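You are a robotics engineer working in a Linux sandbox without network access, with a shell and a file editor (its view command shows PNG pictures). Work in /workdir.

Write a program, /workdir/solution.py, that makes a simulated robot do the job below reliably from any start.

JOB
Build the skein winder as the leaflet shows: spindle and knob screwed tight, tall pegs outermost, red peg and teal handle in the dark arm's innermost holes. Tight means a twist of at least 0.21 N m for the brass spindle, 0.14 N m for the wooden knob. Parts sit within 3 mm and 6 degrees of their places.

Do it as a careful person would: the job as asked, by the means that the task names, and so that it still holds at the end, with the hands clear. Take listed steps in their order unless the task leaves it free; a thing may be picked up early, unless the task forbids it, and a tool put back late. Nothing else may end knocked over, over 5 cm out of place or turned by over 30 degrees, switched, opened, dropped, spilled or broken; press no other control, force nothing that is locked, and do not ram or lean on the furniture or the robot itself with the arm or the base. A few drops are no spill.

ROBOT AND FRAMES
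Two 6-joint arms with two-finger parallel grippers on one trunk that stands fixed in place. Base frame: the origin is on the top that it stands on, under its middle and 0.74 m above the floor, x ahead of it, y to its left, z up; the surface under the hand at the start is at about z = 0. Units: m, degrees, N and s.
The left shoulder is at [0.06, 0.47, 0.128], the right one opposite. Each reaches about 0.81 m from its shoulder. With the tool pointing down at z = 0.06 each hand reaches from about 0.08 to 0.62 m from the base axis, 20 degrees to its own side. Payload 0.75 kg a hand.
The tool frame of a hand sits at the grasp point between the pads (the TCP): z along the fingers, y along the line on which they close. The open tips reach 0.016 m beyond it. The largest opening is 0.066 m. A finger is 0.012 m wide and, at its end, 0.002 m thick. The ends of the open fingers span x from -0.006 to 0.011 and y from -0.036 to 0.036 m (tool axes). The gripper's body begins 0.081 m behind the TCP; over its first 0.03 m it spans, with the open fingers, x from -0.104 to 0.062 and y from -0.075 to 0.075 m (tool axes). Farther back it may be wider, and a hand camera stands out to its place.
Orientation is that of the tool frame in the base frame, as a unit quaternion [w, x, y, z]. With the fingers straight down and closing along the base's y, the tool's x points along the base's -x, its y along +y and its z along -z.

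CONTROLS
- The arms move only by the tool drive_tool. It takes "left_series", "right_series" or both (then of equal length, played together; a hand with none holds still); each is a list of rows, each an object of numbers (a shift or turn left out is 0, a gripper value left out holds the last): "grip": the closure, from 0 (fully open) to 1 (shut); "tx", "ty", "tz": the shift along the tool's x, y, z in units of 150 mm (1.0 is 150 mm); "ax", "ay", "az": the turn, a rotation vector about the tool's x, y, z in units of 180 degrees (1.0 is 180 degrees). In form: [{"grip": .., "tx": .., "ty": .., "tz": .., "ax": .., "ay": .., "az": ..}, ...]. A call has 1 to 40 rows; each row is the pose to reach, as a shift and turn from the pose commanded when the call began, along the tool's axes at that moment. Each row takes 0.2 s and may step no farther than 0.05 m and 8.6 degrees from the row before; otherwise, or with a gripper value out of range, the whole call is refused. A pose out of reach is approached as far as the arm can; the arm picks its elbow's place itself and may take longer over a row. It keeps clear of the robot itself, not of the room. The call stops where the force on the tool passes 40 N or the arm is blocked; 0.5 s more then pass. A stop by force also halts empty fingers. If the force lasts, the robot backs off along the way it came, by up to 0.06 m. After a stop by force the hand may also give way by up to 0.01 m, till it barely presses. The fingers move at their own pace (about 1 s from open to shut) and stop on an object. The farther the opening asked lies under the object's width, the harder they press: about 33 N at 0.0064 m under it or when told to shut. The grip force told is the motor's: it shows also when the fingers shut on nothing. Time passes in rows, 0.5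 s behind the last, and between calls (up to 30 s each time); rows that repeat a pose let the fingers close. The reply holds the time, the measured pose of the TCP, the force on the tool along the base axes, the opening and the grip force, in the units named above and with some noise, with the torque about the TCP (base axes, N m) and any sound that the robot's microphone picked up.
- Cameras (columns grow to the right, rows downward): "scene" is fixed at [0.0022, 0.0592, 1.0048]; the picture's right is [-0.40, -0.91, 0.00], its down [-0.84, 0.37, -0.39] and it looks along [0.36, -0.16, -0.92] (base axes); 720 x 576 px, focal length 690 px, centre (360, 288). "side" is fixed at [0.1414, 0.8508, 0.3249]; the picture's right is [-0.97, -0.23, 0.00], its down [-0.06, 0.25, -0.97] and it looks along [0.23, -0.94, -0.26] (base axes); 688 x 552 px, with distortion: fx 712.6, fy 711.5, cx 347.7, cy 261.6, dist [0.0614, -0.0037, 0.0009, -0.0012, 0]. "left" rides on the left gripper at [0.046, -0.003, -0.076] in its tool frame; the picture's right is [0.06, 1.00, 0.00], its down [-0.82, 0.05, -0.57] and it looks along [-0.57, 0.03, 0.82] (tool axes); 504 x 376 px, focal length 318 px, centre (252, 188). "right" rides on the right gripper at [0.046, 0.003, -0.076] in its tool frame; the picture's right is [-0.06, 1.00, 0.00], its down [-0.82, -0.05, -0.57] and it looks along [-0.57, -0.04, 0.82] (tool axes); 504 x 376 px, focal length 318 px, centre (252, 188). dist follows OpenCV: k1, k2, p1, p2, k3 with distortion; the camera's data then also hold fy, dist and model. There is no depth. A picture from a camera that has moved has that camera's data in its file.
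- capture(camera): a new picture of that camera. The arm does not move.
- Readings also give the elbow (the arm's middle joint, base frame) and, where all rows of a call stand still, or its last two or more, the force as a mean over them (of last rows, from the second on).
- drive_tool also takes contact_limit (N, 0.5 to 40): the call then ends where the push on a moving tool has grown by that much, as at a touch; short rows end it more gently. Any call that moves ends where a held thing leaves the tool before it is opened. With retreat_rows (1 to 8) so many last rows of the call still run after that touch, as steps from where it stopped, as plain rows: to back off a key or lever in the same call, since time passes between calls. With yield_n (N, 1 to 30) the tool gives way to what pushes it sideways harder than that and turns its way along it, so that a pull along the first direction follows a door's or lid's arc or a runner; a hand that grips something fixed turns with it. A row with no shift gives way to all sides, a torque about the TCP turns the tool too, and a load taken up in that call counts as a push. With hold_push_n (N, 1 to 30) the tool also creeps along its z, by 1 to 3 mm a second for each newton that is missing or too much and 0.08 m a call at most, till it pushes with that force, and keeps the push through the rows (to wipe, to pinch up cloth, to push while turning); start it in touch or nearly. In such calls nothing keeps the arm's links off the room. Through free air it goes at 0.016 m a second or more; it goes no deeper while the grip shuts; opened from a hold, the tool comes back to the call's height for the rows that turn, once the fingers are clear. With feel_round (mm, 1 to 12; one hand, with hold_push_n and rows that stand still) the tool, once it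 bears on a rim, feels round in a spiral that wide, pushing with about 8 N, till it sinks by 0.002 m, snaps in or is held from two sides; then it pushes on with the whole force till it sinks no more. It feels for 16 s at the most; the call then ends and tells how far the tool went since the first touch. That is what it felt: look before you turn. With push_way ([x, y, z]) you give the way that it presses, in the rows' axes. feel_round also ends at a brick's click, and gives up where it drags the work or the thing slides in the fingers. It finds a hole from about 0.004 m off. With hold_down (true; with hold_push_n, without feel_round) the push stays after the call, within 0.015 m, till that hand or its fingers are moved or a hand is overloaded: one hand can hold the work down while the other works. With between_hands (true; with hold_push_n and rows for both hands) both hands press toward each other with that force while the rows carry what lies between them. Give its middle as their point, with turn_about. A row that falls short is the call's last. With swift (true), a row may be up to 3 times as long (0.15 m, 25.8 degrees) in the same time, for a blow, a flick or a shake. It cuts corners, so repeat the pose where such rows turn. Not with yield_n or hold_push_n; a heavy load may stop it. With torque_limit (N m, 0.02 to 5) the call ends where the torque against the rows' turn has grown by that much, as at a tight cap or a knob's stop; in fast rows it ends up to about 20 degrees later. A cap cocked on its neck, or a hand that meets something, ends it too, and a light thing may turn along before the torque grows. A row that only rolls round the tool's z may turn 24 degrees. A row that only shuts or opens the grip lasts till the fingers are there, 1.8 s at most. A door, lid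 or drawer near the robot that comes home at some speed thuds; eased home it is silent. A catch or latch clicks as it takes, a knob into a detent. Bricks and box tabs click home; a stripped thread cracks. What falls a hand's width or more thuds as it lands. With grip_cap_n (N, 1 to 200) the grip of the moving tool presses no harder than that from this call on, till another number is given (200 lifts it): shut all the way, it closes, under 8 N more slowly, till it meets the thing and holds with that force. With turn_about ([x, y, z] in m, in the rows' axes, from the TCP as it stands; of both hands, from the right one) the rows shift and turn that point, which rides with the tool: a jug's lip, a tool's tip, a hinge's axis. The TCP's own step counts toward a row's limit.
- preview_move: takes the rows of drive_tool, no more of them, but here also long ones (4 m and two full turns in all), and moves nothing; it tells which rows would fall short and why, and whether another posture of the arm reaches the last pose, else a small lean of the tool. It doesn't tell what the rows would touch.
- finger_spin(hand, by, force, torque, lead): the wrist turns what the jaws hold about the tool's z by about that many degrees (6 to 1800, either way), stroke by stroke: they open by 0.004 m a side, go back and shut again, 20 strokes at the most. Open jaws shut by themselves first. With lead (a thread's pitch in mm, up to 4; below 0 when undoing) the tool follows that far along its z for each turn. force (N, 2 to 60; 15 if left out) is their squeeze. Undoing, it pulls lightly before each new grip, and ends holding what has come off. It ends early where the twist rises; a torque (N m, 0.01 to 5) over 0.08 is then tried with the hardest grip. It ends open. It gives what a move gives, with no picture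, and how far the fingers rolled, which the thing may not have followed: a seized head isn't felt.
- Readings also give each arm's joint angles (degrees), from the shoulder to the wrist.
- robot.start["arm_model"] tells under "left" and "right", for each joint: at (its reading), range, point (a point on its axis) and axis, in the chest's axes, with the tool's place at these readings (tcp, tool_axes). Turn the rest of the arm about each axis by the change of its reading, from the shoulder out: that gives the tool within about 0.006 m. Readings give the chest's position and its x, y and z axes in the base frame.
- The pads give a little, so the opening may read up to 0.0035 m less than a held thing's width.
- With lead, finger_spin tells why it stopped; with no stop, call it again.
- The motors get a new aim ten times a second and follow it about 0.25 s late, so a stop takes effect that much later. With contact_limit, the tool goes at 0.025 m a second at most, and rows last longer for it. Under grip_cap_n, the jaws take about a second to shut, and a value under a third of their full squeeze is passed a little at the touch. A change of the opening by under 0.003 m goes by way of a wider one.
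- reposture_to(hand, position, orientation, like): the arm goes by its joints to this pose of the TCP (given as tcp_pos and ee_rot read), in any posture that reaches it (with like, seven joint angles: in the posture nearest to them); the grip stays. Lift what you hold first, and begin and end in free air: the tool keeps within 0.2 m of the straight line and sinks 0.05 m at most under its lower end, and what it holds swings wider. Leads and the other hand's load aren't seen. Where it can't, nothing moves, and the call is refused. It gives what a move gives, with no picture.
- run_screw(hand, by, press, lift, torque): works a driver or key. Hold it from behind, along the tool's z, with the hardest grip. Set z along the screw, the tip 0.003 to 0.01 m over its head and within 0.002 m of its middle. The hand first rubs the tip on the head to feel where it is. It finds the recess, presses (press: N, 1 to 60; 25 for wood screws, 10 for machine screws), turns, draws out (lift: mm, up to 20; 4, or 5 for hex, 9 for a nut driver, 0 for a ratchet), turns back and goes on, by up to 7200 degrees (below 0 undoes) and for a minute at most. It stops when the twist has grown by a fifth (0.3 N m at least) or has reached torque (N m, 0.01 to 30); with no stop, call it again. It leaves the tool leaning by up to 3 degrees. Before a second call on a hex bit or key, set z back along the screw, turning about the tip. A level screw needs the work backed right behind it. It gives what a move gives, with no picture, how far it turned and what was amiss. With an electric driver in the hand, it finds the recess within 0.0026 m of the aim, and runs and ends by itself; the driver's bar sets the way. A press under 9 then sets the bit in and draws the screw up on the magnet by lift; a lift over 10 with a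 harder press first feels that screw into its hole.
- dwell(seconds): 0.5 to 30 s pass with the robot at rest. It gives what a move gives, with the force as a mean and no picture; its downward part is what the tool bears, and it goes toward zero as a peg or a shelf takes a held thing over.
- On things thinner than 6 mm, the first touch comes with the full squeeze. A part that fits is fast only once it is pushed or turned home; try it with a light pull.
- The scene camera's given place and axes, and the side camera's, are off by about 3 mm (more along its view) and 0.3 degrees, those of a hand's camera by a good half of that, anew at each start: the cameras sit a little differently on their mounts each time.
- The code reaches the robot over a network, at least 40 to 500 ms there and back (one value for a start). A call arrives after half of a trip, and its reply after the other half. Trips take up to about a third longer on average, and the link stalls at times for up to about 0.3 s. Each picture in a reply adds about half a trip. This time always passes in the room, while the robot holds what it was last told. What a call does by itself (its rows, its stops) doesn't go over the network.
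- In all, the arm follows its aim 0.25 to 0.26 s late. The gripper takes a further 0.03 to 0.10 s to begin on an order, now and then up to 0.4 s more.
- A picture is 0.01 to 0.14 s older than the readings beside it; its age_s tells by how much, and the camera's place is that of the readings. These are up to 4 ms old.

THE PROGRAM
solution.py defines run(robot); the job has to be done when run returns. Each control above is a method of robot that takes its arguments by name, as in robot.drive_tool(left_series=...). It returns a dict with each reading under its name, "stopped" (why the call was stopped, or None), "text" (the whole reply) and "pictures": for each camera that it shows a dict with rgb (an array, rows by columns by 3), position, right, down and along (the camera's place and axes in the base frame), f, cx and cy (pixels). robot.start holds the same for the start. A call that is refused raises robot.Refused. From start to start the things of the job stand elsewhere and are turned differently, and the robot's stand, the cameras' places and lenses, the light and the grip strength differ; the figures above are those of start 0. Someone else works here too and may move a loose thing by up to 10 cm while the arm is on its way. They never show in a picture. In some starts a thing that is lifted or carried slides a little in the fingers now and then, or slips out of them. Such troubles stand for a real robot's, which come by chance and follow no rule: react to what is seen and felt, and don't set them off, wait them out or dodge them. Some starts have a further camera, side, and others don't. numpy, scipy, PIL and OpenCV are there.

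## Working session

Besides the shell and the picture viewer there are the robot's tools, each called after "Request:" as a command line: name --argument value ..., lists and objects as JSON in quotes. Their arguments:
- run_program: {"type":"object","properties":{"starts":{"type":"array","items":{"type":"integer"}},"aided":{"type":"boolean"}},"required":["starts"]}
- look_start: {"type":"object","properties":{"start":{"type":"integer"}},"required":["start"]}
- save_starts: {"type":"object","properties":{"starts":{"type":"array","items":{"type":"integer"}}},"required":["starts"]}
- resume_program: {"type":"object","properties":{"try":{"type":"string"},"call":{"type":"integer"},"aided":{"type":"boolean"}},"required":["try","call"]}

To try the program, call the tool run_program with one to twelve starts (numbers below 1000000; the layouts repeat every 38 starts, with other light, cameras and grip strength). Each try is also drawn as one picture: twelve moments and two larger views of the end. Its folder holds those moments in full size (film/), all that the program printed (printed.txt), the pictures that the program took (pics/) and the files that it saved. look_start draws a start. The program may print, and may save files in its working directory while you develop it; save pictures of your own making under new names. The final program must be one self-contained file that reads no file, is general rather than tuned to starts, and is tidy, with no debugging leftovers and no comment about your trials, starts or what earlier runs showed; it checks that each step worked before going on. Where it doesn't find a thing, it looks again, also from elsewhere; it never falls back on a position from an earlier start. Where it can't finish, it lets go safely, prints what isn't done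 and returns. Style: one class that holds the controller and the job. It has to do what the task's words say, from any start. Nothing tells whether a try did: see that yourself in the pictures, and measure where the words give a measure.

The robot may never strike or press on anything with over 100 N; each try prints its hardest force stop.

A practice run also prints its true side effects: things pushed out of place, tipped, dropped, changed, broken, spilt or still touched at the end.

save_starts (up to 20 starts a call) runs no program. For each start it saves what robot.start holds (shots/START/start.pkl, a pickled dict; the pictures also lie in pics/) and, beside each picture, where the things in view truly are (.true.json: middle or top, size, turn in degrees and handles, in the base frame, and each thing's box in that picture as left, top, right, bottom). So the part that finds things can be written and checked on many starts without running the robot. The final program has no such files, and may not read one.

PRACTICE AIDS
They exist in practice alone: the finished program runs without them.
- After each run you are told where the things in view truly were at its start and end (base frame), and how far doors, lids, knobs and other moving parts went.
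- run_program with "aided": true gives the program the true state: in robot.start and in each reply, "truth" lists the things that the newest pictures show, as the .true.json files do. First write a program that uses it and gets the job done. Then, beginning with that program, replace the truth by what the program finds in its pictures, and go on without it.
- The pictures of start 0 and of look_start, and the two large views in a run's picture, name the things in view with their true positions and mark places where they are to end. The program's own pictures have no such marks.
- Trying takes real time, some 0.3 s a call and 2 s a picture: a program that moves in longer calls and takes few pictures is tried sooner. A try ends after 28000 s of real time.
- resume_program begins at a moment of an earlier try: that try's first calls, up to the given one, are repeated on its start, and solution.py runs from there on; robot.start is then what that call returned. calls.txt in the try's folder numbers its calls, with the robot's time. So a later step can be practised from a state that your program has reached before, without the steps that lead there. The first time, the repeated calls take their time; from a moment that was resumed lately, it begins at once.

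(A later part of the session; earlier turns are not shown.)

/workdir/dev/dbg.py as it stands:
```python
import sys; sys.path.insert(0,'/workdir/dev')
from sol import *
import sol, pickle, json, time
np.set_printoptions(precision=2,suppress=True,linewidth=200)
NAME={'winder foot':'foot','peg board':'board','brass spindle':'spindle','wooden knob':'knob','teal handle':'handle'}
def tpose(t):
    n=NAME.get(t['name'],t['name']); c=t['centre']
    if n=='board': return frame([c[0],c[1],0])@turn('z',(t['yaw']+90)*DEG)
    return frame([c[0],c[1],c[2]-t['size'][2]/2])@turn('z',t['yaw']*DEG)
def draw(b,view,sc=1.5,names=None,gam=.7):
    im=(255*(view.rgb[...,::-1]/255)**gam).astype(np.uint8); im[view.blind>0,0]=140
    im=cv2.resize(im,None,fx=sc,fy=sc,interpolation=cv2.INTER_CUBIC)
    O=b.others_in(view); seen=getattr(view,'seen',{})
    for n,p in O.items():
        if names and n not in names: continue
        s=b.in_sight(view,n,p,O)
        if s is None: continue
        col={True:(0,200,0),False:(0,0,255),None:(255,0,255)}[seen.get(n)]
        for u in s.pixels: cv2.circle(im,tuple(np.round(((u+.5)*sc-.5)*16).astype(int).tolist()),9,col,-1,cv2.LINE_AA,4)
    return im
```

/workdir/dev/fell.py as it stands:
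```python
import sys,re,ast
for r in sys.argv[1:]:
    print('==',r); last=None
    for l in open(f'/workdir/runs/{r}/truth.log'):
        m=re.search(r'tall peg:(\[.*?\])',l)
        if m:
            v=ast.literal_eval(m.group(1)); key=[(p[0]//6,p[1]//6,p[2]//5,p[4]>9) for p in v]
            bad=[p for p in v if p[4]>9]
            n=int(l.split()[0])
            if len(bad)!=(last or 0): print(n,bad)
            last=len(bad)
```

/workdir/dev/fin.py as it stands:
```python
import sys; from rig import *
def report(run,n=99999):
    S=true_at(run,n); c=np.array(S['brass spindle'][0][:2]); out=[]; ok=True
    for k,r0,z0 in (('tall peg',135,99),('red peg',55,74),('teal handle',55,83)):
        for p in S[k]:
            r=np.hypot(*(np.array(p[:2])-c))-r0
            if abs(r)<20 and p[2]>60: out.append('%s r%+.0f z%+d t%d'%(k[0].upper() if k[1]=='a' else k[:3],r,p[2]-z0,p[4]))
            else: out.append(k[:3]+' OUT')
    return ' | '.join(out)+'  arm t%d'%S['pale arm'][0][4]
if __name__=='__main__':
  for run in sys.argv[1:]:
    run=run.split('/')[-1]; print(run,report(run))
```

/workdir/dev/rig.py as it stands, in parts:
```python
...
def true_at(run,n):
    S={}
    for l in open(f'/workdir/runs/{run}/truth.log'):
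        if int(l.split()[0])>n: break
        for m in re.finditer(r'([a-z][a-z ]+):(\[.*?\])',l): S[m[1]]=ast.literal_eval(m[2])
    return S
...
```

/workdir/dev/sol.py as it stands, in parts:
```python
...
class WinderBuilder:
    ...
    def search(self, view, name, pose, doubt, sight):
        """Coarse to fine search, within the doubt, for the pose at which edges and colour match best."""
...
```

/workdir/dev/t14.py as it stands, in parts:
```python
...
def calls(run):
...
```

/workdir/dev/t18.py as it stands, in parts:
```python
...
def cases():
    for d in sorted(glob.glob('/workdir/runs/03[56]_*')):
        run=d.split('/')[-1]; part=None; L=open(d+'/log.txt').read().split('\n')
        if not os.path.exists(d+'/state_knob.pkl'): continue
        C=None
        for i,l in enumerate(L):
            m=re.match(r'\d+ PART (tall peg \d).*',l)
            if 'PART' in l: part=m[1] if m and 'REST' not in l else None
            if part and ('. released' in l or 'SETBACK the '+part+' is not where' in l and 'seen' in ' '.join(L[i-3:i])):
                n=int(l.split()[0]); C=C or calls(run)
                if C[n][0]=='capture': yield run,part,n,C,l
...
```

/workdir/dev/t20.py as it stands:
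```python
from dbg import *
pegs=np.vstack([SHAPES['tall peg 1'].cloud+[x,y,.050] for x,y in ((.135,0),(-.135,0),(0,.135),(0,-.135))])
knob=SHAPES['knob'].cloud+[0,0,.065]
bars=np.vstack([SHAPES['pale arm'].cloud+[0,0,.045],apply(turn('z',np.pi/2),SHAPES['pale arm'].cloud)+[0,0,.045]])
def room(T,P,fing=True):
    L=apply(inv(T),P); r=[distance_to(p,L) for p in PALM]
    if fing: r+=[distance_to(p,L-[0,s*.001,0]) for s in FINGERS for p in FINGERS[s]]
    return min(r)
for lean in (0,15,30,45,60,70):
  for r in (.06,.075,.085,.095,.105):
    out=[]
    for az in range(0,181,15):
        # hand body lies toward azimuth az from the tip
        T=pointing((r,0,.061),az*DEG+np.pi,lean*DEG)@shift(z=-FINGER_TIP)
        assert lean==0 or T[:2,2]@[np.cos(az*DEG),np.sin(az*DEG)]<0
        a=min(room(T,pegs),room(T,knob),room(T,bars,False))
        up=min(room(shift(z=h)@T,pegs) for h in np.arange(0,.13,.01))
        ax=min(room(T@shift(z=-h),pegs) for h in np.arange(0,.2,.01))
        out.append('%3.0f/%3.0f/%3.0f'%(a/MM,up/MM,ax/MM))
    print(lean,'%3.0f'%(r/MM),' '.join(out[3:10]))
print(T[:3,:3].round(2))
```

```bash
cd /workdir/dev; C=420 W=70 ./pg 041_start14 041_start27; python3 fin.py 041_start14 041_start27; python3 fell.py 041_start14 041_start27
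```

```text
== 041_start14

839 PART T1 r 12 z61 c1.2 |856 steady l dam 75 c2.9 gap63 lean60 |869 pressed d3.3 P7.5 |H 0.1 1.7 z13.0 P-6|910 S -1.1 0.1 z0.3|L 2.6 -0.0 z0.1|R -0.0 0.3 z0.0|stir 0.011 |CALM 1 0|
926 PART T2 r 0 z100 c0.1 |943 steady l dam 75 c0.4 gap75 lean25 |957 pressed d4.5 P7.6 |H 0.9 1.0 z18.8 P-6|1001 S 0.6 0.6 z0.2|L -0.2 -0.4 z2.1|R 0.2 0.3 z2.1|stir 0.014 |CALM 1 1|
1018 PART T3 r 24 z36 c2.2 |1036 steady l ta1 0 c2.4 gap74 lean20 |1050 pressed d7.4 P4.3 |H 3.4 0.3 z10.8 P-6|1093 S 1.5 0.2 z4.6 P6|L 3.2 -0.3 z10.6|H -0.1 0.2 z18.7 P-7|1145 S 1.4 -1.3 z3.3 P6|L 2.7 -1.6 z10.3|H 0.8 0.1 z19.5 P-6|1185 S -0.8 0.4 z1.5|L 0.4 -0.1 z1.2|R -0.0 -0.2 z0.2|stir 0.288 |1216 SB the T1 is not under the fingers |stir 0.011 |1230 way 13 |1233 inspected T2 [False, False] -0.0 0.0 z1.0 P-4|CALM
1240 PART T2 r -84 z53 c5.2 REST|H -6.1 0.6 z-2.0|1279 S 2.3 1.7 z0.4 P6|R 0.0 0.4 z1.7|1286 examined T2 True True |
1286 PART T2 r -48 z101 c3.9 REST|H -0.5 -0.9 z9.0|1321 S 3.3 0.2 z1.3 P6|1327 SB the T2 is not where it was |1333 examined T2 False True |1335 examined T2 True True |1340 examined T2 True True |
1340 PART T2 r -48 z61 c4.8 REST|H -0.5 -0.1 z8.5|1377 S 1.6 -0.3 z0.4 P6|R -0.1 -0.8 z0.0|1386 examined T2 True True |
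1386 PART T2 r 0 z100 c-0.2 |1400 steady l ta3 0 c1.4 gap75 lean0 |1423 pressed d8.8 P4.1 |H -1.9 -0.7 z19.5|1454 S -0.4 -0.4 z1.8|L 0.3 0.2 z2.0|R -0.2 -0.2 z1.9|stir 0.012 |CALM 1 0|
1470 PART T4 r 0 z100 c0.1 |1494 steady l ta1 0 c1.3 gap75 lean0 |1508 pressed d10.1 P3.9 |H -1.1 1.3 z16.8 P-6|1549 S -0.3 -1.0 z1.6|L 1.4 0.1 z1.7|R 1.0 0.2 z1.8|stir 0.012 |CALM 1 0|1570 examined red peg True True |
1570 PART red peg r 0 z49 c1.9 |1595 steady l ta3 0 c3.2 gap73 lean20 |1610 pressed d9.0 P5.7 |H 0.7 -1.0 z19.0|1627 S 0.6 1.6 z0.3|L -0.5 0.0 z0.3|R -0.3 -0.1 z0.8|stir 0.766 |1656 SB the T3 is not under the fingers |stir 0.210 |1682 SB the T3 is not under the fingers |stir 0.219 |1704 SB the T3 is not under the fingers |stir 0.010 |1722 inspected T1 [False, False] 0.0 0.0 z1.0 P-8|1730 inspected T4 [False, False] 0
1737 PART T1 r -96 z51 c3.8 REST|H -7.7 0.3 z-0.2|1775 S 1.2 0.4 z-1.0 P17|R 0.0 1.0 z0.4|1786 examined T1 True True |
1786 PART T1 r -48 z101 c4.6 REST|1806 way 82 |H 0.0 -1.6 z14.6|1832 S 2.2 -1.8 z2.0 P5|R 1.8 -1.8 z0.0|1845 examined T1 True True |
1845 PART T1 l 0 z100 c-0.2 |1859 steady r pam 75 c0.6 gap74 lean25 |1871 pressed d4.1 P8.0 |H 1.3 1.0 z19.4 P-6|1918 S -2.0 0.4 z1.7|L -1.7 0.5 z1.2|R -0.7 0.4 z1.4|stir 0.011 |CALM 1 89|1938 examined T4 True True |
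1938 PART T4 l -96 z27 c6.1 REST|H -7.6 2.3 z1.1|1968 S 0.3 0.5 z-0.8 P7|R -0.0 0.4 z-0.8|1974 examined T4 True True |1976 examined T4 True True |1979 examined T4 True True |
1979 PART T4 l -48 z101 c4.0 REST|H 0.7 -0.3 z7.2|2018 S 4.2 0.8 z1.0 P9|R 0.5 0.8 z0.0|2028 examined T4 True True |
2028 PART T4 r 24 z36 c1.7 |2046 steady l ta1 0 c1.5 gap75 lean0 |2060 pressed d8.2 P4.3 |H -0.5 0.7 z20.3|2076 S -0.7 -1.3 z0.2|L 0.3 -0.2 z-0.0|R 0.1 0.0 z0.8|stir 0.010 |CALM 1 0|2097 examined handle True True |
2097 PART handle r 12 z57 c2.3 |2111 steady l ta1 0 c4.2 gap61 lean35 |2127 pressed d10.8 P4.1 |H 0.2 1.2 z23.9|2157 S 0.5 0.1 z7.9 P7|L 0.2 -0.2 z1.1|R -0.3 -0.3 z0.5|stir 0.010 |CALM 1 0|stir 0.010 |stir 0.010 |stir 0.009 |stir 0.010 |stir 0.010 |stir 0.009 |
== 041_start27

870 PART T1 r 12 z61 c1.2 |888 steady l dam -75 c3.3 gap55 lean60 |902 pressed d3.4 P8.7 |H -2.6 -2.4 z12.9 P-6|934 S -1.8 0.9 z1.4|L -0.5 -0.2 z0.4|R -0.1 -0.0 z0.3|stir 0.015 |CALM 1 0|
950 PART T2 r 0 z100 c0.5 |978 steady l dam -75 c0.3 gap75 lean25 |994 pressed d4.5 P8.6 |H 1.3 1.8 z20.7 P-6|1022 S -0.6 -1.1 z1.4|L 0.2 0.3 z1.7|R 0.3 0.6 z2.3|stir 0.015 |CALM 1 0|
1039 PART T3 r 12 z61 c1.4 |1061 steady l ta1 0 c2.9 gap75 lean20 |1076 pressed d7.8 P4.7 |H -1.2 -0.9 z19.2 P-6|1147 S -0.8 -0.8 z4.2 P6|L 4.9 -6.3 z11.3|H 2.0 -0.1 z13.7 P-7|1188 S 1.0 -0.8 z-0.6|L -0.1 0.1 z0.5|R -0.0 -0.2 z0.7|stir 0.443 |1214 pressed d10.6 P5.0 |stir 0.013 |CALM 1 0|
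1223 PART T4 r 0 z100 c0.0 |1241 steady l ta1 0 c1.4 gap75 lean0 |1255 pressed d11.3 P4.5 |H 1.6 0.7 z16.7 P-6|1295 S -2.6 0.3 z1.4|L 0.2 -0.3 z-1.8|R 0.8 0.1 z1.5|stir 0.015 |CALM 1 0|1315 examined red peg True True |
1315 PART red peg r 0 z49 c0.2 |1334 steady l ta3 0 c2.9 gap75 lean35 |1352 pressed d7.7 P4.0 |H -0.9 -0.5 z20.0|1371 S 1.1 0.3 z1.7|L 0.5 0.6 z1.9|R -0.1 -0.1 z-0.1|stir 0.639 |1406 SB the T3 is not under the fingers |stir 0.048 |1422 inspected T1 [False, False] -0.0 -0.0 z1.0|1431 inspected T4 [False, False] -0.0 0.0 z1.0 P-10|CALM 1 90|1437 examined T1 False True |1439 examined T1 False True |1441 examined T1 True
1441 PART T1 l -48 z101 g9 c7.2 REST|H 13.0 -5.6 z5.5|1468 S 1.3 -1.3 z-6.0|1473 SB the T1 is not where it was |1480 examined T1 False False |1482 examined T1 False False |1507 examined T1 True True |1511 examined T1 False True |1514 examined T1 True True |1518 examined T1 False True |1522 examined T1 True True |1522 SB the T1 cannot be picked up |1528 examined T1 False False |1532 examined T1 True True |1537 examine
041_start14 T r+0 z+1 t0 | T r+0 z+0 t0 | T r+0 z+0 t0 | T r+0 z+0 t0 | red r+0 z+0 t0 | tea r+0 z+0 t0  arm t0
041_start27 T r+0 z+0 t0 | T r-1 z+0 t0 | tal OUT | tal OUT | red r+1 z+0 t0 | tea OUT  arm t0
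== 041_start14
855 [(263, -446, 257, -90.0, 11)]
871 []
1035 [(270, -445, 278, -63.0, 23)]
1052 []
1203 [(138, -149, 8, -124.0, 89)]
1304 []
1324 [(157, -235, 45, -135.0, 28)]
1360 []
1639 [(427, -97, 11, -173.0, 89)]
1682 [(469, -95, 8, -180.0, 89), (257, 106, 101, 77.0, 10)]
1683 [(469, -95, 8, -180.0, 89)]
1691 [(469, -95, 8, -180.0, 89), (262, 110, 101, 160.0, 12)]
1693 [(469, -95, 8, -180.0, 89)]
1700 [(469, -95, 8, -180.0, 89), (224, 127, 11, 93.0, 88)]
1807 [(223, 124, 8, 93.0, 89)]
2000 []
2045 [(279, -443, 290, 62.0, 24)]
2062 []
== 041_start27
887 [(261, -443, 257, -90.0, 10)]
904 []
1060 [(260, -445, 260, -30.0, 11)]
1078 []
1386 [(267, 110, 103, 101.0, 17)]
1387 []
1388 [(306, -161, 31, 31.0, 97)]
1401 [(334, -146, 25, -152.0, 90), (267, 107, 102, -55.0, 11)]
1402 [(334, -146, 25, -152.0, 90)]
1407 [(334, -146, 25, -152.0, 90), (277, 132, 8, -44.0, 89)]
```

```bash
cd /workdir/dev; cat txt.py; cat > t25.py <<'EOF'
import sys; from rig import *
run,a,z=sys.argv[1],int(sys.argv[2]),int(sys.argv[3])
C=calls(run)
for n in range(a,z+1):
    k,arg,t=C[n]
    if k=='capture':
        S=true_at(run,n); print(n,'cap',arg[11:-1],S['pale arm'],S['winder foot'][0][4],S['tall peg']); continue
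    R={m[1]:ast.literal_eval(m[2]) for m in re.finditer(r'^((?:left|right)_[a-z_ ]+|t): (.*)$',t,re.M)}
    h='right' if 'right' in arg else 'left'
    print(n,k[:5],h[0],re.search(r'\d+',arg)[0],R['t'],(np.array(R[h+'_tcp_pos'])*1000).round(1),R[h+'_ft_force'],R[h+'_joint angles'],*[l for l in t.split('\n') if l.startswith('heard')])
EOF
python3 t25.py 041_start14 1608 1640; python3 t25.py 041_start27 1372 1388
```

```text
import sys; from rig import *
C=calls(sys.argv[1])
for n in range(int(sys.argv[2]),int(sys.argv[3])+1):
    k,a,t=C[n]; h='left' if 'left' in a else 'right'
    L=t.split('\n'); other=[l for l in L if l and not l.startswith(('left_','right_','chest','t:'))]
    g=lambda key:next((l.split(': ')[1] for l in L if l.startswith(h+'_'+key)),'')
    print(n,a[:40],g('tcp_pos'),g('joint'),g('ft_force'),'|'.join(other)[:int(sys.argv[4]) if len(sys.argv)>4 else 300])
1608 drive l 2 2155.2 [383.4  77.9 152.2] [-2.8, 4.3, 2.3] [48.5, 19.3, 0.0, 80.0, 5.6, 64.3, 65.0]
1609 drive l 2 2156.3 [383.9  77.5 152.1] [-1.2, 0.8, 4.8] [48.5, 19.3, 0.0, 80.0, 5.6, 64.1, 65.0]
1610 drive l 2 2157.3 [384.1  77.6 151.2] [-3.4, 4.6, 5.4] [48.5, 19.4, 0.0, 80.0, 5.6, 64.0, 65.1]
1611 cap 'left' [(293, -30, 54, -43.0, 4)] 0 [(204, -125, 111, 99.0, 5), (384, 69, 89, 176.0, 1), (394, -119, 100, -133.0, 4), (197, 65, 99, -29.0, 4)]
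1612 drive r 32 2164.8 [ 316.1 -218.6  244.5] [-5.6, -4.2, -2.9] [43.4, 3.4, 0.0, 83.0, 1.9, 98.7, -102.4]
1613 drive r 19 2169.2 [247.1 -72.3 189.2] [-3.9, -7.1, -2.6] [64.1, 20.9, 0.0, 69.0, 1.5, 96.7, -163.8]
1614 drive r 4 2170.7 [261.5 -69.7 150.2] [0.9, 1.0, 2.4] [62.0, 23.3, 0.0, 72.7, 2.8, 90.7, -165.8]
1615 cap 'right' [(293, -30, 54, -45.0, 5)] 0 [(201, -122, 111, 97.0, 5), (387, 67, 89, 176.0, 4), (391, -122, 101, -135.0, 5), (200, 68, 99, -31.0, 5)]
1616 drive r 7 2173.2 [256.7 -70.8 126.1] [1.7, 1.3, 3.5] [62.5, 23.3, 0.0, 77.4, 2.8, 86.0, -163.6]
1617 cap 'right' [(293, -30, 54, -45.0, 5)] 0 [(200, -122, 111, 97.0, 5), (387, 67, 89, 176.0, 4), (391, -122, 101, -135.0, 5), (201, 69, 99, -31.0, 5)]
1618 drive r 1 2174.6 [256.7 -70.8 124.9] [0.9, 1.6, 2.4] [62.5, 23.4, 0.0, 77.6, 2.8, 85.8, -163.6]
1619 drive r 1 2175.4 [256.8 -71.5 123.4] [0.0, -1.2, 1.6] [62.5, 23.4, 0.0, 77.7, 2.7, 85.6, -163.2]
1620 drive r 1 2176.3 [256.8 -72.  119.5] [-2.3, -4.1, -0.4] [62.5, 23.9, 0.0, 77.7, 2.7, 85.8, -163.2]
1621 drive r 1 2177.1 [256.8 -71.9 119.3] [-0.7, -1.4, 1.5] [62.5, 23.9, 0.0, 77.8, 2.7, 85.8, -163.2]
1622 drive r 1 2178.0 [257.  -71.6 118.4] [0.0, 1.1, 3.7] [62.5, 24.0, 0.0, 77.9, 2.7, 85.5, -163.2]
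1623 drive r 1 2178.8 [256.7 -72.  115.5] [-3.0, -4.9, -1.1] [62.5, 24.4, 0.0, 77.9, 2.7, 85.6, -163.2]
1624 drive r 1 2179.6 [256.7 -71.8 114.5] [-0.7, -0.2, 1.8] [62.5, 24.5, 0.0, 77.9, 2.7, 85.6, -163.2]
1625 drive r 1 2180.5 [256.6 -72.4 110.1] [-2.8, -4.7, -0.9] [62.5, 25.0, 0.0, 77.9, 2.7, 85.7, -163.2]
1626 drive r 1 2181.3 [256.5 -72.4 110. ] [-0.2, -0.2, 2.2] [62.5, 25.1, 0.0, 77.9, 2.7, 85.7, -163.2]
1627 drive r 1 2182.1 [256.2 -72.3 107.3] [-2.5, -5.7, 1.4] [62.5, 25.4, 0.0, 77.9, 2.7, 85.6, -163.2]
1628 cap 'right' [(293, -30, 54, -46.0, 5)] 0 [(200, -121, 111, 96.0, 5), (387, 67, 89, 176.0, 4), (390, -123, 101, -136.0, 5), (201, 69, 99, -32.0, 5)]
1629 drive r 2 2184.1 [256.2 -72.3 106.9] [-2.2, -1.8, 0.8] [62.5, 25.5, 0.0, 77.8, 2.7, 85.7, -163.2]
1630 drive r 7 2186.1 [256.1 -72.2 139.5] [0.7, 1.2, -4.2] [62.5, 24.5, 0.0, 73.2, 2.8, 91.6, -163.2]
1631 cap 'right' [(293, -30, 54, -46.0, 5)] 0 [(199, -120, 111, 96.0, 5), (388, 66, 89, 176.0, 5), (389, -124, 101, -136.0, 5), (202, 70, 99, -32.0, 5)]
1632 drive r 33 2193.9 [ 323.4 -335.1  252.9] [6.2, 2.6, 2.5] [24.7, -9.3, 0.0, 95.8, 3.5, 97.5, -52.6]
1633 drive r 18 2198.2 [ 266.7 -439.   266.9] [4.8, 0.2, 1.8] [4.9, -27.1, 0.0, 108.7, 3.9, 99.7, 4.0]
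1634 drive r 1 2199.0 [ 259.  -438.7  267.9] [4.7, -0.3, 2.0] [6.6, -28.3, 0.0, 109.3, 2.4, 100.5, 6.3]
1635 drive l 13 2202.2 [385.6  77.8 151.1] [3.1, -3.1, 2.6] [48.4, 19.6, 0.0, 79.7, 5.5, 64.3, 64.9]
1636 drive l 13 2205.5 [383.9  79.4 155.8] [3.5, -2.4, -3.1] [48.4, 18.9, 0.0, 80.0, 5.6, 64.5, 64.9]
1637 drive l 13 2208.7 [382.7  78.1 169.1] [6.4, -7.0, 1.5] [48.6, 17.4, 0.0, 80.0, 5.4, 64.2, 65.3]
1638 cap 'scene' [(293, -30, 53, -46.0, 1)] 0 [(195, -123, 100, 104.0, 1), (394, 65, 101, -103.0, 5), (386, -127, 99, -119.0, 1), (199, 61, 102, 13.0, 8)]
1639 dwell l 0 2210.0 [382.7  78.1 169.4] [6.6, -7.1, -0.7] [48.6, 17.3, 0.0, 80.0, 5.4, 64.2, 65.3]
1640 cap 'scene' [(293, -30, 53, -54.0, 0)] 0 [(183, -110, 99, 90.0, 1), (402, 49, 100, -54.0, 1), (438, -97, 8, -7.0, 89), (214, 78, 100, -7.0, 1)]
1372 cap 'right' [(254, -36, 54, -83.0, 4)] 0 [(124, -51, 111, 77.0, 5), (388, -16, 90, 118.0, 5), (274, -169, 101, -52.0, 4), (242, 99, 99, 170.0, 4)]
1373 drive r 2 2234.9 [203.3 -40.3 103.7] [0.7, -0.2, -0.2] [69.3, 24.8, 0.0, 79.5, 5.2, 81.0, -135.7]
1374 drive r 7 2237.3 [203.3 -39.8 136.1] [0.1, 1.6, -3.6] [69.3, 23.9, 0.0, 74.6, 5.1, 87.2, -135.4]
1375 cap 'right' [(254, -36, 54, -84.0, 4)] 0 [(124, -50, 111, 76.0, 5), (388, -17, 90, 119.0, 6), (272, -169, 101, -53.0, 4), (243, 99, 99, 170.0, 4)]
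1376 drive r 3 2239.9 [203.  -41.6 167.3] [-0.1, 1.1, -4.9] [69.3, 22.8, 0.0, 70.3, 5.1, 92.5, -134.9]
1377 drive r 33 2247.5 [ 259.2 -369.9  243.3] [4.8, 2.1, 2.5] [24.4, -25.4, 0.0, 111.9, 2.6, 94.1, -35.4]
1378 drive r 14 2251.2 [ 262.5 -440.1  272.4] [0.4, -0.3, -4.2] [6.6, -29.2, 0.0, 109.0, 1.9, 99.1, 4.1]
1379 drive r 1 2252.4 [ 259.6 -439.5  271.3] [4.0, 0.7, 2.1] [8.0, -29.3, 0.0, 109.3, 0.7, 99.6, 5.8]
1380 drive l 12 2255.7 [393.8   1.4 151.6] [3.1, -2.6, 0.9] [46.6, 28.6, 0.0, 70.1, 27.5, 59.4, 41.3]
1381 drive l 12 2259.1 [392.    2.4 154.6] [6.8, -7.2, -2.0] [46.6, 28.0, 0.0, 70.6, 27.6, 59.4, 40.9]
1382 drive l 12 2262.4 [391.3   3.3 164.1] [5.0, -3.9, -2.4] [46.6, 27.0, 0.0, 70.6, 27.6, 59.6, 41.0]
1383 drive l 12 2265.8 [390.4   4.5 174.9] [2.4, -1.7, -4.0] [46.7, 25.8, 0.0, 70.7, 27.4, 59.6, 41.0]
1384 cap 'scene' [(254, -36, 53, -87.0, 0)] 0 [(119, -44, 99, 134.0, 0), (388, -27, 101, 116.0, 0), (259, -173, 100, -97.0, 4), (247, 99, 100, 94.0, 1)]
1385 dwell l 0 2267.9 [390.4   4.2 176.1] [0.6, -0.3, -4.0] [46.7, 25.7, 0.0, 70.6, 27.4, 59.7, 41.0]
1386 cap 'scene' [(254, -36, 53, -93.0, 0)] 0 [(117, -29, 99, 103.0, 1), (384, -37, 101, 144.0, 9), (247, -171, 100, -138.0, 1), (267, 110, 103, 101.0, 17)]
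1387 cap 'left' [(253, -36, 53, -90.0, 0)] 0 [(120, -38, 100, 68.0, 4), (388, -37, 100, 150.0, 0), (251, -171, 100, -165.0, 3), (252, 98, 100, 89.0, 2)]
1388 drive l 7 2271.9 [390.1 -21.  184.6] [-6.8, 8.8, -2.7] [48.6, 30.4, 0.0, 61.1, 25.3, 63.9, 45.1]
```

```bash
cd /workdir/dev; for r in ../runs/040_* ../runs/039_* ../runs/038_*; do [ -f $r/log.txt ] && echo "$(basename $r) $(grep -E 'steady|stir|CALM|DONE (tall|red|handle)|SETBACK' $r/log.txt | sed -E 's/^[0-9]+ +(\. )?//; s/ c[0-9.]+ gap/ g/; s/steady //; s/lean/l/; s/DONE (tall peg |)/>/; s/ t=.*//; s/stir /s/; s/SETBACK the /SB /; s/CALM /C/' | cut -c1-28 | tr -s ' ' | tr '\n' '|' | cut -c1-520)"; done
```

```text
040_start0 C1 0|>1|l dark -112 g90 l45 |s0.011 |C1 0|>2|l pale -75 g89 l60 |s0.013 |C1 0|>3|l pale -75 g90 l60 |s0.013 |C1 0|>4|l dark -112 g72 l60 |SB winder's arm is not under|s0.009 |C1 148|>red peg|SB tall peg 1 cannot be pick|SB tall peg 1 cannot be pick|SB tall peg 1 cannot be pick|SB tall peg 1 cannot be pick|SB tall peg 1 cannot be pick|SB tall peg 1 cannot be pick|SB tall peg 1 cannot be pick|SB tall peg 1 cannot be pick|
040_start10 C1 0|>1|l dark -112 g90 l45 |SB left arm was stopped on i|l dark -112 g90 l45 |SB left arm was stopped on i|l dark -112 g88 l45 |SB left arm was stopped on i|l dark -112 g90 l45 |SB left arm was stopped on i|SB tall peg 2 is not where i|SB tall peg 2 is not where i|l dark -112 g90 l45 |SB left arm was stopped on i|l dark -112 g90 l45 |SB left arm was stopped on i|
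040_start14 SB pale arm is not where it |SB winder cannot be seen |SB winder cannot be seen |C1 0|>1|l pale -112 g90 l60 |s0.011 |C1 1|>2|l dark 75 g84 l25 |s0.012 |C1 0|>3|l pale -75 g90 l45 |s0.012 |C1 0|>4|l dark -112 g83 l60 |s0.011 |C1 0|>red peg|l pale -112 g84 l60 |s0.014 |C1 89|>handle|SB tall peg 1 is not where i|SB tall peg 1 is not where i|SB tall peg 1 is not where i|SB tall peg 1 is not where i|SB tall peg 1 is not where i|SB tall peg 1 is not where i|SB tall peg 1 is not where i|SB tall peg 1 is not where i|
040_start19 C1 86|>1|l dark -75 g89 l45 |SB left arm was stopped on i|l dark -75 g89 l45 |SB left arm was stopped on i|l dark -75 g87 l45 |SB left arm was stopped on i|l dark -75 g87 l45 |SB left arm was stopped on i|SB tall peg 2 is not where i|l dark -75 g87 l45 |SB left arm was stopped on i|l dark -75 g85 l45 |SB left arm was stopped on i|l dark -75 g85 l45 |SB left arm was stopped on i|
040_start2 SB pale arm cannot be picked|C1 0|>1|l dark 112 g86 l0 |SB tall peg 2 has slipped in|s0.016 |l dark 112 g86 l0 |s0.023 |C1 0|>2|l pale -75 g90 l60 |s0.011 |C1 0|>3|l pale -75 g90 l60 |s0.014 |C1 11|>4|l pale -112 g63 l60 |s0.010 |C1 0|>red peg|l dark -112 g89 l60 |s0.010 |C1 0|>handle|
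040_start22 C1 0|>1|l dark -112 g61 l25 |s0.015 |C1 0|>2|l dark 75 g70 l25 |s0.014 |C1 0|>3|l pale -75 g82 l25 |s0.017 |C1 0|>4|l pale -112 g36 l60 |s0.013 |C1 0|>red peg|l pale -112 g60 l60 |s0.013 |C1 89|>handle|SB tall peg 1 is not where i|r dark -75 g90 l60 |s0.014 |C1 74|>1|SB tall peg 2 is not where i|SB tall peg 2 is not where i|SB tall peg 2 cannot be pick|SB tall peg 2 cannot be pick|SB tall peg 2 cannot be pick|SB tall peg 2 is not where i|SB tall peg 2 is not where i|SB tall peg 2 is not where i|
040_start24 SB knob is not where it was |SB knob is not where it was |SB knob is not where it was |SB knob is not where it was |SB knob is not where it was |SB knob cannot be picked up |SB knob cannot be picked up |SB knob cannot be picked up |
040_start27 SB spindle does not sit as i|SB spindle does not sit as i|SB spindle does not sit as i|SB spindle does not sit as i|SB spindle does not sit as i|SB spindle does not sit as i|SB spindle does not sit as i|SB spindle does not sit as i|
040_start3 C1 0|>1|l dark 75 g87 l25 |s0.012 |C1 1|>2|l pale 75 g87 l60 |s0.012 |C1 8|>3|l pale 75 g90 l60 |s0.009 |C1 0|>4|l dark 112 g90 l60 |s0.032 |C1 1|>red peg|r dark -112 g90 l60 |s0.029 |C1 10|>handle|
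040_start5 SB cross foot is not in the |C1 0|>1|l dark -75 g89 l60 |s0.014 |C1 0|>2|l dark 75 g90 l45 |s0.018 |C1 0|>3|l pale 75 g90 l60 |s0.015 |C1 0|>4|l dark -112 g70 l60 |s0.018 |C1 0|>red peg|l dark 112 g90 l60 |s0.014 |C1 0|>handle|
040_start7 C1 0|>1|l dark 112 g90 l25 |s0.011 |C1 0|>2|l pale -75 g90 l60 |s0.010 |C1 89|>3|l dark 75 g89 l60 |s0.010 |C1 89|>4|l dark 112 g90 l60 |s0.026 |C1 89|>red peg|l pale -112 g90 l60 |s0.009 |C1 89|>handle|SB tall peg 1 is not where i|SB tall peg 1 is not where i|r pale 75 g90 l60 |s0.010 |C1 0|>1|
040_start8 SB pale arm does not go in |SB knob is not where it was |C1 0|>1|l dark 75 g89 l60 |s0.013 |C1 0|>2|l pale -75 g90 l60 |s0.015 |C1 0|>3|l pale -75 g90 l60 |s0.014 |C1 0|>4|r dark 112 g89 l60 |s0.020 |C1 21|>red peg|l dark -75 g86 l60 |s0.014 |C1 89|>handle|SB tall peg 1 is not where i|SB tall peg 1 is not where i|r pale 75 g90 l60 |s0.014 |C1 0|>1|
039_start10 C1 0|>1|l dark -112 g65 l25 |s0.072 |C1 1|>2|SB left arm was stopped on i|SB left arm was stopped on i|SB left arm was stopped on i|SB left arm was stopped on i|SB left arm was stopped on i|SB left arm was stopped on i|SB left arm was stopped on i|SB left arm was stopped on i|
039_start24 C1 0|>1|l pale -75 g74 l60 |s0.693 |s0.291 |s0.366 |s0.218 |C1 1|>2|SB left arm was stopped on i|SB left arm was stopped on i|SB left arm was stopped on i|SB left arm was stopped on i|SB left arm was stopped on i|SB left arm was stopped on i|SB left arm was stopped on i|SB left arm was stopped on i|
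038_start19 >handle 0.9999982746396698|>red peg 0.9999930345447645|SB tall peg 2 is not where i|>2 0.9999607500039649|
038_start3 SB handle is not where it wa|>handle 0.9999984881534775|>red peg 0.9999911702833739|>2 0.9999992711045136|
```

```bash
cd /workdir/dev; python3 t25.py 041_start14 1197 1203 | cut -c1-200; echo; python3 t25.py 041_start14 1462 1470| cut -c1-200; echo; python3 t25.py 041_start14 1558 1566| cut -c1-200; echo; python3 t25.py 041_start27 1194 1223| cut -c1-200; python3 t20.py | head -32
```

```text
1197 cap 'scene' [(286, -36, 53, -68.0, 0)] 0 [(160, -87, 100, -1.0, 1), (410, 14, 99, 38.0, 1), (492, -350, 57, -91.0, 0), (233, 88, 99, -51.0, 1)]
1198 cap 'left' [(286, -36, 53, -68.0, 1)] 0 [(164, -86, 100, -12.0, 5), (411, 15, 99, 66.0, 1), (492, -350, 57, -91.0, 0), (234, 89, 98, -51.0, 1)]
1199 drive l 2 1572.5 [232.   86.5 180.9] [-2.0, 7.8, -3.3] [76.1, 13.0, 0.0, 84.9, -22.1, 85.4, 6.9]
1200 cap 'left' [(286, -36, 53, -63.0, 1)] 0 [(165, -97, 102, 8.0, 3), (402, 26, 99, 114.0, 5), (492, -350, 57, -91.0, 0), (223, 85, 98, -65.0, 2)]
1201 drive l 6 1574.8 [217.1  91.3 169.6] [2.1, -8.7, 1.2] [77.9, 12.7, 0.0, 87.5, -22.0, 85.1, 9.8]
1202 drive l 1 1575.7 [215.1  91.3 170.2] [2.4, -5.6, -1.7] [78.3, 12.7, 0.0, 87.6, -22.0, 85.3, 10.0]
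1203 drive l 2 1576.7 [214.4  92.8 169.5] [0.1, -0.1, -1.2] [78.3, 12.6, 0.0, 87.7, -22.0, 85.6, 10.1]

1462 drive l 13 1960.9 [385.7  75.2 156.9] [5.2, -6.6, -1.2] [51.5, 34.7, 0.0, 52.3, -2.6, 95.2, 3.0]
1463 drive l 13 1964.1 [384.6  76.4 167.5] [2.9, -3.6, -2.7] [51.5, 33.5, 0.0, 52.3, -2.6, 95.4, 3.0]
1464 drive l 13 1967.4 [384.1  76.9 182. ] [6.9, -10.1, 1.5] [51.5, 31.7, 0.0, 52.6, -2.6, 95.0, 3.0]
1465 cap 'scene' [(293, -30, 53, -41.0, 0)] 0 [(204, -131, 100, 101.0, 0), (382, 72, 99, 176.0, 0), (492, -350, 57, -91.0, 0), (191, 60, 99, -28.0, 0)]
1466 dwell l 0 1968.7 [384.   77.  182.2] [7.2, -8.7, 0.9] [51.5, 31.7, 0.0, 52.7, -2.6, 95.0, 3.0]
1467 cap 'scene' [(293, -30, 53, -41.0, 0)] 0 [(204, -131, 100, 101.0, 0), (382, 72, 99, 176.0, 0), (492, -350, 57, -91.0, 0), (191, 60, 99, -28.0, 0)]
1468 drive l 5 1970.6 [382.4  78.7 220.5] [-5.7, 9.4, -5.1] [51.5, 31.9, 0.0, 44.9, -2.6, 101.5, 2.9]
1469 dwell l 0 1971.7 [382.5  78.6 220.8] [-6.2, 8.3, -5.7] [51.5, 31.9, 0.0, 44.8, -2.6, 101.6, 2.9]
1470 dwell l 0 1972.8 [382.5  78.5 220.9] [-6.6, 8.0, -4.6] [51.5, 31.9, 0.0, 44.7, -2.6, 101.6, 2.9]

1558 drive l 13 2085.0 [193.8  65.6 174.3] [1.0, -5.0, -1.0] [72.8, 13.7, 0.0, 82.4, -2.4, 84.3, 2.0]
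1559 cap 'scene' [(293, -30, 53, -42.0, 0)] 0 [(204, -131, 99, 100.0, 0), (383, 71, 99, 176.0, 0), (394, -119, 100, -132.0, 0), (193, 60, 99, -28.0, 0)]
1560 dwell l 0 2086.3 [193.8  65.6 174.6] [0.9, -4.5, -1.9] [72.8, 13.6, 0.0, 82.4, -2.4, 84.3, 2.0]
1561 cap 'scene' [(293, -30, 53, -42.0, 0)] 0 [(204, -131, 99, 100.0, 0), (383, 71, 99, 176.0, 0), (394, -119, 100, -132.0, 0), (193, 60, 99, -28.0, 0)]
1562 drive l 6 2088.4 [193.3  67.1 209.6] [0.8, -0.8, -4.4] [72.9, 12.5, 0.0, 77.3, -2.4, 89.9, 1.9]
1563 dwell l 0 2089.5 [193.3  67.  210. ] [-0.1, -1.0, -3.0] [72.9, 12.4, 0.0, 77.3, -2.4, 89.9, 1.9]
1564 dwell l 0 2090.7 [193.3  67.  210.5] [0.7, -1.2, -3.9] [72.9, 12.4, 0.0, 77.2, -2.4, 89.9, 1.9]
1565 drive l 30 2097.3 [254.3 502.2 266.3] [4.8, 0.4, 2.6] [-9.3, -29.6, 0.0, 110.5, -0.1, 99.9, -12.4]
1566 drive l 1 2098.1 [262.5 501.8 263.4] [-4.1, 0.2, -3.4] [-7.5, -27.9, 0.0, 109.8, -1.5, 99.3, -11.0]

1194 drive r 1 1937.3 [ 260.  -440.1  267. ] [-2.9, -0.6, -4.1] [7.9, -28.7, 0.0, 109.7, 0.6, 99.7, 5.6]
1195 drive l 12 1940.6 [204.2 102.9 154.6] [2.0, -8.9, 1.7] [78.6, 7.8, 0.0, 96.7, -20.7, 77.0, -2.6]
1196 drive l 12 1944.0 [202.5 103.8 165.4] [1.2, -7.8, 0.0] [78.6, 6.1, 0.0, 96.7, -20.3, 77.0, -2.7]
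1197 drive l 12 1947.3 [202.4 105.5 177.1] [2.1, -6.7, 0.3] [78.6, 4.3, 0.0, 96.9, -20.4, 76.9, -2.6]
1198 cap 'scene' [(254, -35, 53, -71.0, 0)] 0 [(127, -80, 100, 146.0, 4), (382, 7, 99, -44.0, 1), (500, -275, 57, -92.0, 0), (213, 91, 100, 69.0, 3)]
1199 dwell l 0 1949.5 [202.3 105.7 177.3] [0.6, -6.0, 0.8] [78.6, 4.2, 0.0, 96.9, -20.4, 76.9, -2.6]
1200 cap 'scene' [(254, -34, 53, -69.0, 0)] 0 [(128, -84, 101, 175.0, 1), (385, 16, 99, -8.0, 6), (500, -275, 57, -92.0, 0), (203, 92, 100, 52.0, 3)]
1201 cap 'left' [(254, -35, 53, -72.0, 0)] 0 [(130, -71, 101, 149.0, 9), (381, 2, 101, 44.0, 6), (500, -275, 57, -92.0, 0), (211, 89, 99, 42.0, 5)]
1202 drive l 3 1952.7 [208.4 103.3 179.7] [-1.7, 6.7, -2.8] [77.7, 4.9, 0.0, 95.5, -20.1, 77.4, -4.6]
1203 cap 'left' [(254, -35, 53, -71.0, 0)] 0 [(128, -80, 99, 142.0, 2), (382, 12, 101, 61.0, 2), (500, -275, 57, -92.0, 0), (210, 96, 100, -8.0, 4)]
1204 drive l 4 1955.5 [211.6 103.2 169.4] [-1.0, -0.7, 3.8] [77.3, 5.8, 0.0, 96.4, -20.2, 76.1, -4.3]
1205 drive l 1 1956.6 [211.2 104.4 168.1] [1.2, -3.2, 2.0] [77.2, 5.8, 0.0, 96.6, -20.2, 76.2, -4.4]
1206 drive l 1 1957.8 [209.9 104.4 167.8] [0.1, 2.0, 0.5] [77.4, 5.8, 0.0, 96.6, -20.2, 76.3, -4.3]
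1207 drive l 2 1959.1 [209.4 104.7 165.3] [-0.1, 2.7, 0.4] [77.5, 6.1, 0.0, 96.7, -20.1, 76.5, -4.2]
1208 drive l 2 1960.5 [209.4 104.2 163.5] [0.4, 0.3, 2.4] [77.6, 6.4, 0.0, 96.7, -20.3, 76.4, -4.2]
1209 drive l 2 1961.8 [209.2 104.1 160.5] [-0.2, 0.7, 2.3] [77.6, 6.8, 0.0, 96.7, -20.3, 76.5, -4.2]
1210 drive l 1 1963.0 [209.4 103.8 156.4] [-1.2, 3.1, -0.3] [77.6, 7.4, 0.0, 96.7, -20.3, 76.5, -4.2]
1211 drive l 1 1964.1 [209.4 103.8 155.9] [-0.7, 2.3, 2.1] [77.6, 7.5, 0.0, 96.7, -20.3, 76.5, -4.2]
1212 drive l 1 1965.3 [209.2 103.7 152.5] [-0.9, 5.3, -0.9] [77.6, 8.0, 0.0, 96.7, -20.3, 76.6, -4.3]
1213 drive l 1 1966.4 [209.2 103.6 152.2] [-1.1, 2.6, 3.0] [77.6, 8.0, 0.0, 96.7, -20.3, 76.5, -4.3]
1214 drive l 1 1967.6 [209.5 103.4 151.2] [-2.0, 6.4, 4.2] [77.6, 8.2, 0.0, 96.7, -20.3, 76.5, -4.3]
1215 drive l 12 1970.9 [209.3 104.  153.2] [1.7, -6.5, -0.2] [77.6, 8.0, 0.0, 96.7, -20.3, 76.6, -4.2]
1216 drive l 12 1974.3 [209.2 105.1 164.3] [1.8, -6.4, -0.4] [77.6, 6.2, 0.0, 96.8, -20.2, 76.5, -4.2]
1217 drive l 12 1977.6 [208.9 106.6 176.1] [0.9, -8.0, 0.5] [77.6, 4.4, 0.0, 96.9, -20.2, 76.5, -4.2]
1218 cap 'scene' [(254, -35, 53, -79.0, 0)] 0 [(122, -63, 99, 82.0, 0), (386, -6, 99, 120.0, 0), (500, -275, 57, -92.0, 0), (228, 98, 99, 174.0, 0)]
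1219 dwell l 0 1979.8 [208.9 106.7 176.4] [0.7, -6.3, 0.9] [77.6, 4.3, 0.0, 96.9, -20.2, 76.5, -4.2]
1220 cap 'scene' [(254, -35, 53, -79.0, 0)] 0 [(122, -63, 99, 82.0, 0), (386, -6, 99, 120.0, 0), (500, -275, 57, -92.0, 0), (228, 98, 99, 174.0, 0)]
1221 drive l 6 1982.6 [207.6 107.7 209.7] [0.9, 0.4, -4.2] [77.6, 2.8, 0.0, 92.4, -19.6, 81.5, -6.3]
1222 dwell l 0 1984.1 [207.3 107.7 210.2] [-0.1, -0.2, -5.0] [77.6, 2.7, 0.0, 92.4, -19.6, 81.5, -6.3]
1223 dwell l 0 1985.5 [207.3 107.5 210.7] [0.0, -0.6, -3.1] [77.6, 2.7, 0.0, 92.3, -19.6, 81.5, -6.3]
0  60   6/  6/  6  -0/ -0/ -0  -0/ -0/ -0  -0/ -0/ -0  -0/ -0/ -0   3/  3/  3   9/  9/  9
0  75  -0/ -0/ -0  -2/ -2/ -2  -0/ -0/ -0  -0/ -0/ -0  -0/ -0/ -0  -2/ -2/ -2   5/  5/  5
0  85  -2/ -2/ -2  -7/ -7/ -7  -6/ -6/ -6  -5/ -5/ -5  -6/ -6/ -6  -7/ -8/ -8  -2/ -2/ -2
0  95  -7/ -9/ -9 -12/-13/-13 -12/-13/-13 -12/-13/-13 -12/-13/-13 -12/-13/-13  -7/ -9/ -9
0 105 -12/-13/-13 -12/-13/-13 -12/-13/-13 -12/-13/-13 -12/-13/-13 -12/-13/-13 -12/-13/-13
15  60 -11/-11/-11  -8/ -8/ -8  -3/ -3/ -3   2/  2/  2   7/  7/  7  17/ 17/ 17  16/ 24/ 24
15  75  -9/ -9/ -9  -6/ -6/ -6  -2/ -2/ -2   2/  2/  2   5/  3/  5  10/  9/ 10  22/ 19/ 22
15  85 -11/-13/-13 -10/-11/-11  -6/ -6/ -6  -5/ -5/ -5  -2/ -2/ -2   7/  5/  7  15/ 14/ 15
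15  95 -13/-13/-13 -13/-13/-13 -13/-13/-13 -11/-11/-11  -6/ -7/ -6   3/  2/  3   8/  7/  8
15 105 -13/-13/-13 -13/-13/-13 -13/-13/-13 -11/-13/-13  -8/ -9/ -8  -1/ -3/ -1   4/  2/  4
30  60 -15/-15/-15  -9/ -9/ -9  -0/ -0/ -0  10/ 10/ 10  16/ 16/ 16  17/ 17/ 17   9/ 10/ 10
30  75 -12/-13/-12  -6/ -6/ -6   2/  2/  2   8/  7/  8  13/ 11/ 13  19/ 21/ 23  12/ 18/ 18
30  85 -12/-13/-13 -10/-11/-11  -4/ -5/ -4   4/  2/  4  11/  9/ 11  18/ 17/ 18  12/ 24/ 24
30  95 -12/-13/-12 -13/-13/-13  -7/ -8/ -7   2/  0/  2  10/  8/ 10  15/ 13/ 15  15/ 18/ 20
30 105 -13/-13/-13 -11/-13/-11  -5/ -6/ -5   2/  0/  2   6/  5/  6  10/  9/ 10  13/ 11/ 13
45  60 -14/-14/-14  -3/ -3/ -3   8/  6/  6  11/ 11/-10 -22/-22/-22 -23/-23/-23   4/  4/ -8
45  75 -11/-13/-11  -1/ -3/ -1   6/  4/  6  14/ 12/ -8 -11/-11/-11 -18/-18/-18  -7/ -7/ -7
45  85 -11/-12/-11  -4/ -6/ -4   4/  2/  4  13/ 11/ -2  -2/ -2/ -2 -15/-15/-15 -12/-12/-12
45  95  -7/ -9/ -7  -1/ -3/ -1   6/  4/  6  13/ 11/  8   8/  8/  4 -11/-11/-11 -12/-12/-12
45 105  -7/ -8/ -7  -1/ -3/ -1   5/  2/  5   9/  8/  9  12/ 11/  6  -8/ -8/ -8  -8/ -8/ -8
60  60   0/ -2/  0  12/ 10/ 12   7/  6/  6   5/  4/-15 -26/-26/-26 -33/-33/-33  -3/  4/-15
60  75  -5/ -7/ -5   5/  2/  5   9/ 14/ 14   5/  4/-10 -11/-11/-15 -40/-40/-40  -7/ -7/-15
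60  85  -0/ -3/ -0   9/  6/  9  15/ 15/ 15   7/  5/ -2  -2/ -2/-15 -40/-40/-40 -14/-14/-15
60  95   0/ -2/  0   8/  6/  8  15/ 13/ 15   8/ 10/  8   7/  8/-15 -34/-34/-34 -21/-21/-21
60 105  -2/ -5/ -2   4/  3/  4   9/  7/  9  12/ 11/ 13   7/ 13/-15 -25/-25/-25 -28/-28/-28
70  60   0/ -2/  0  12/ 10/ 12  -3/  6/  7  -5/  1/-15 -24/-26/-24 -31/-33/-31 -19/  4/-15
70  75   1/ -2/  1  10/  8/ 10   9/ 20/ 21  -5/  1/-10 -13/-11/-15 -39/-40/-39 -18/ -7/-15
70  85   4/  4/  4  14/ 12/ 14  16/ 23/ 23  -5/  4/ -0  -9/ -2/-15 -40/-40/-40 -18/-14/-15
70  95   3/  1/  3  10/  9/ 10  17/ 16/ 17   2/ 10/  8  -6/  8/-15 -32/-34/-32 -21/-21/-21
70 105  -1/ -2/ -1   5/  4/  5  11/  9/ 11  12/ 13/ 15  -5/ 15/-15 -25/-25/-25 -26/-28/-26
[[-0.34  0.    0.94]
 [ 0.    1.   -0.  ]
```

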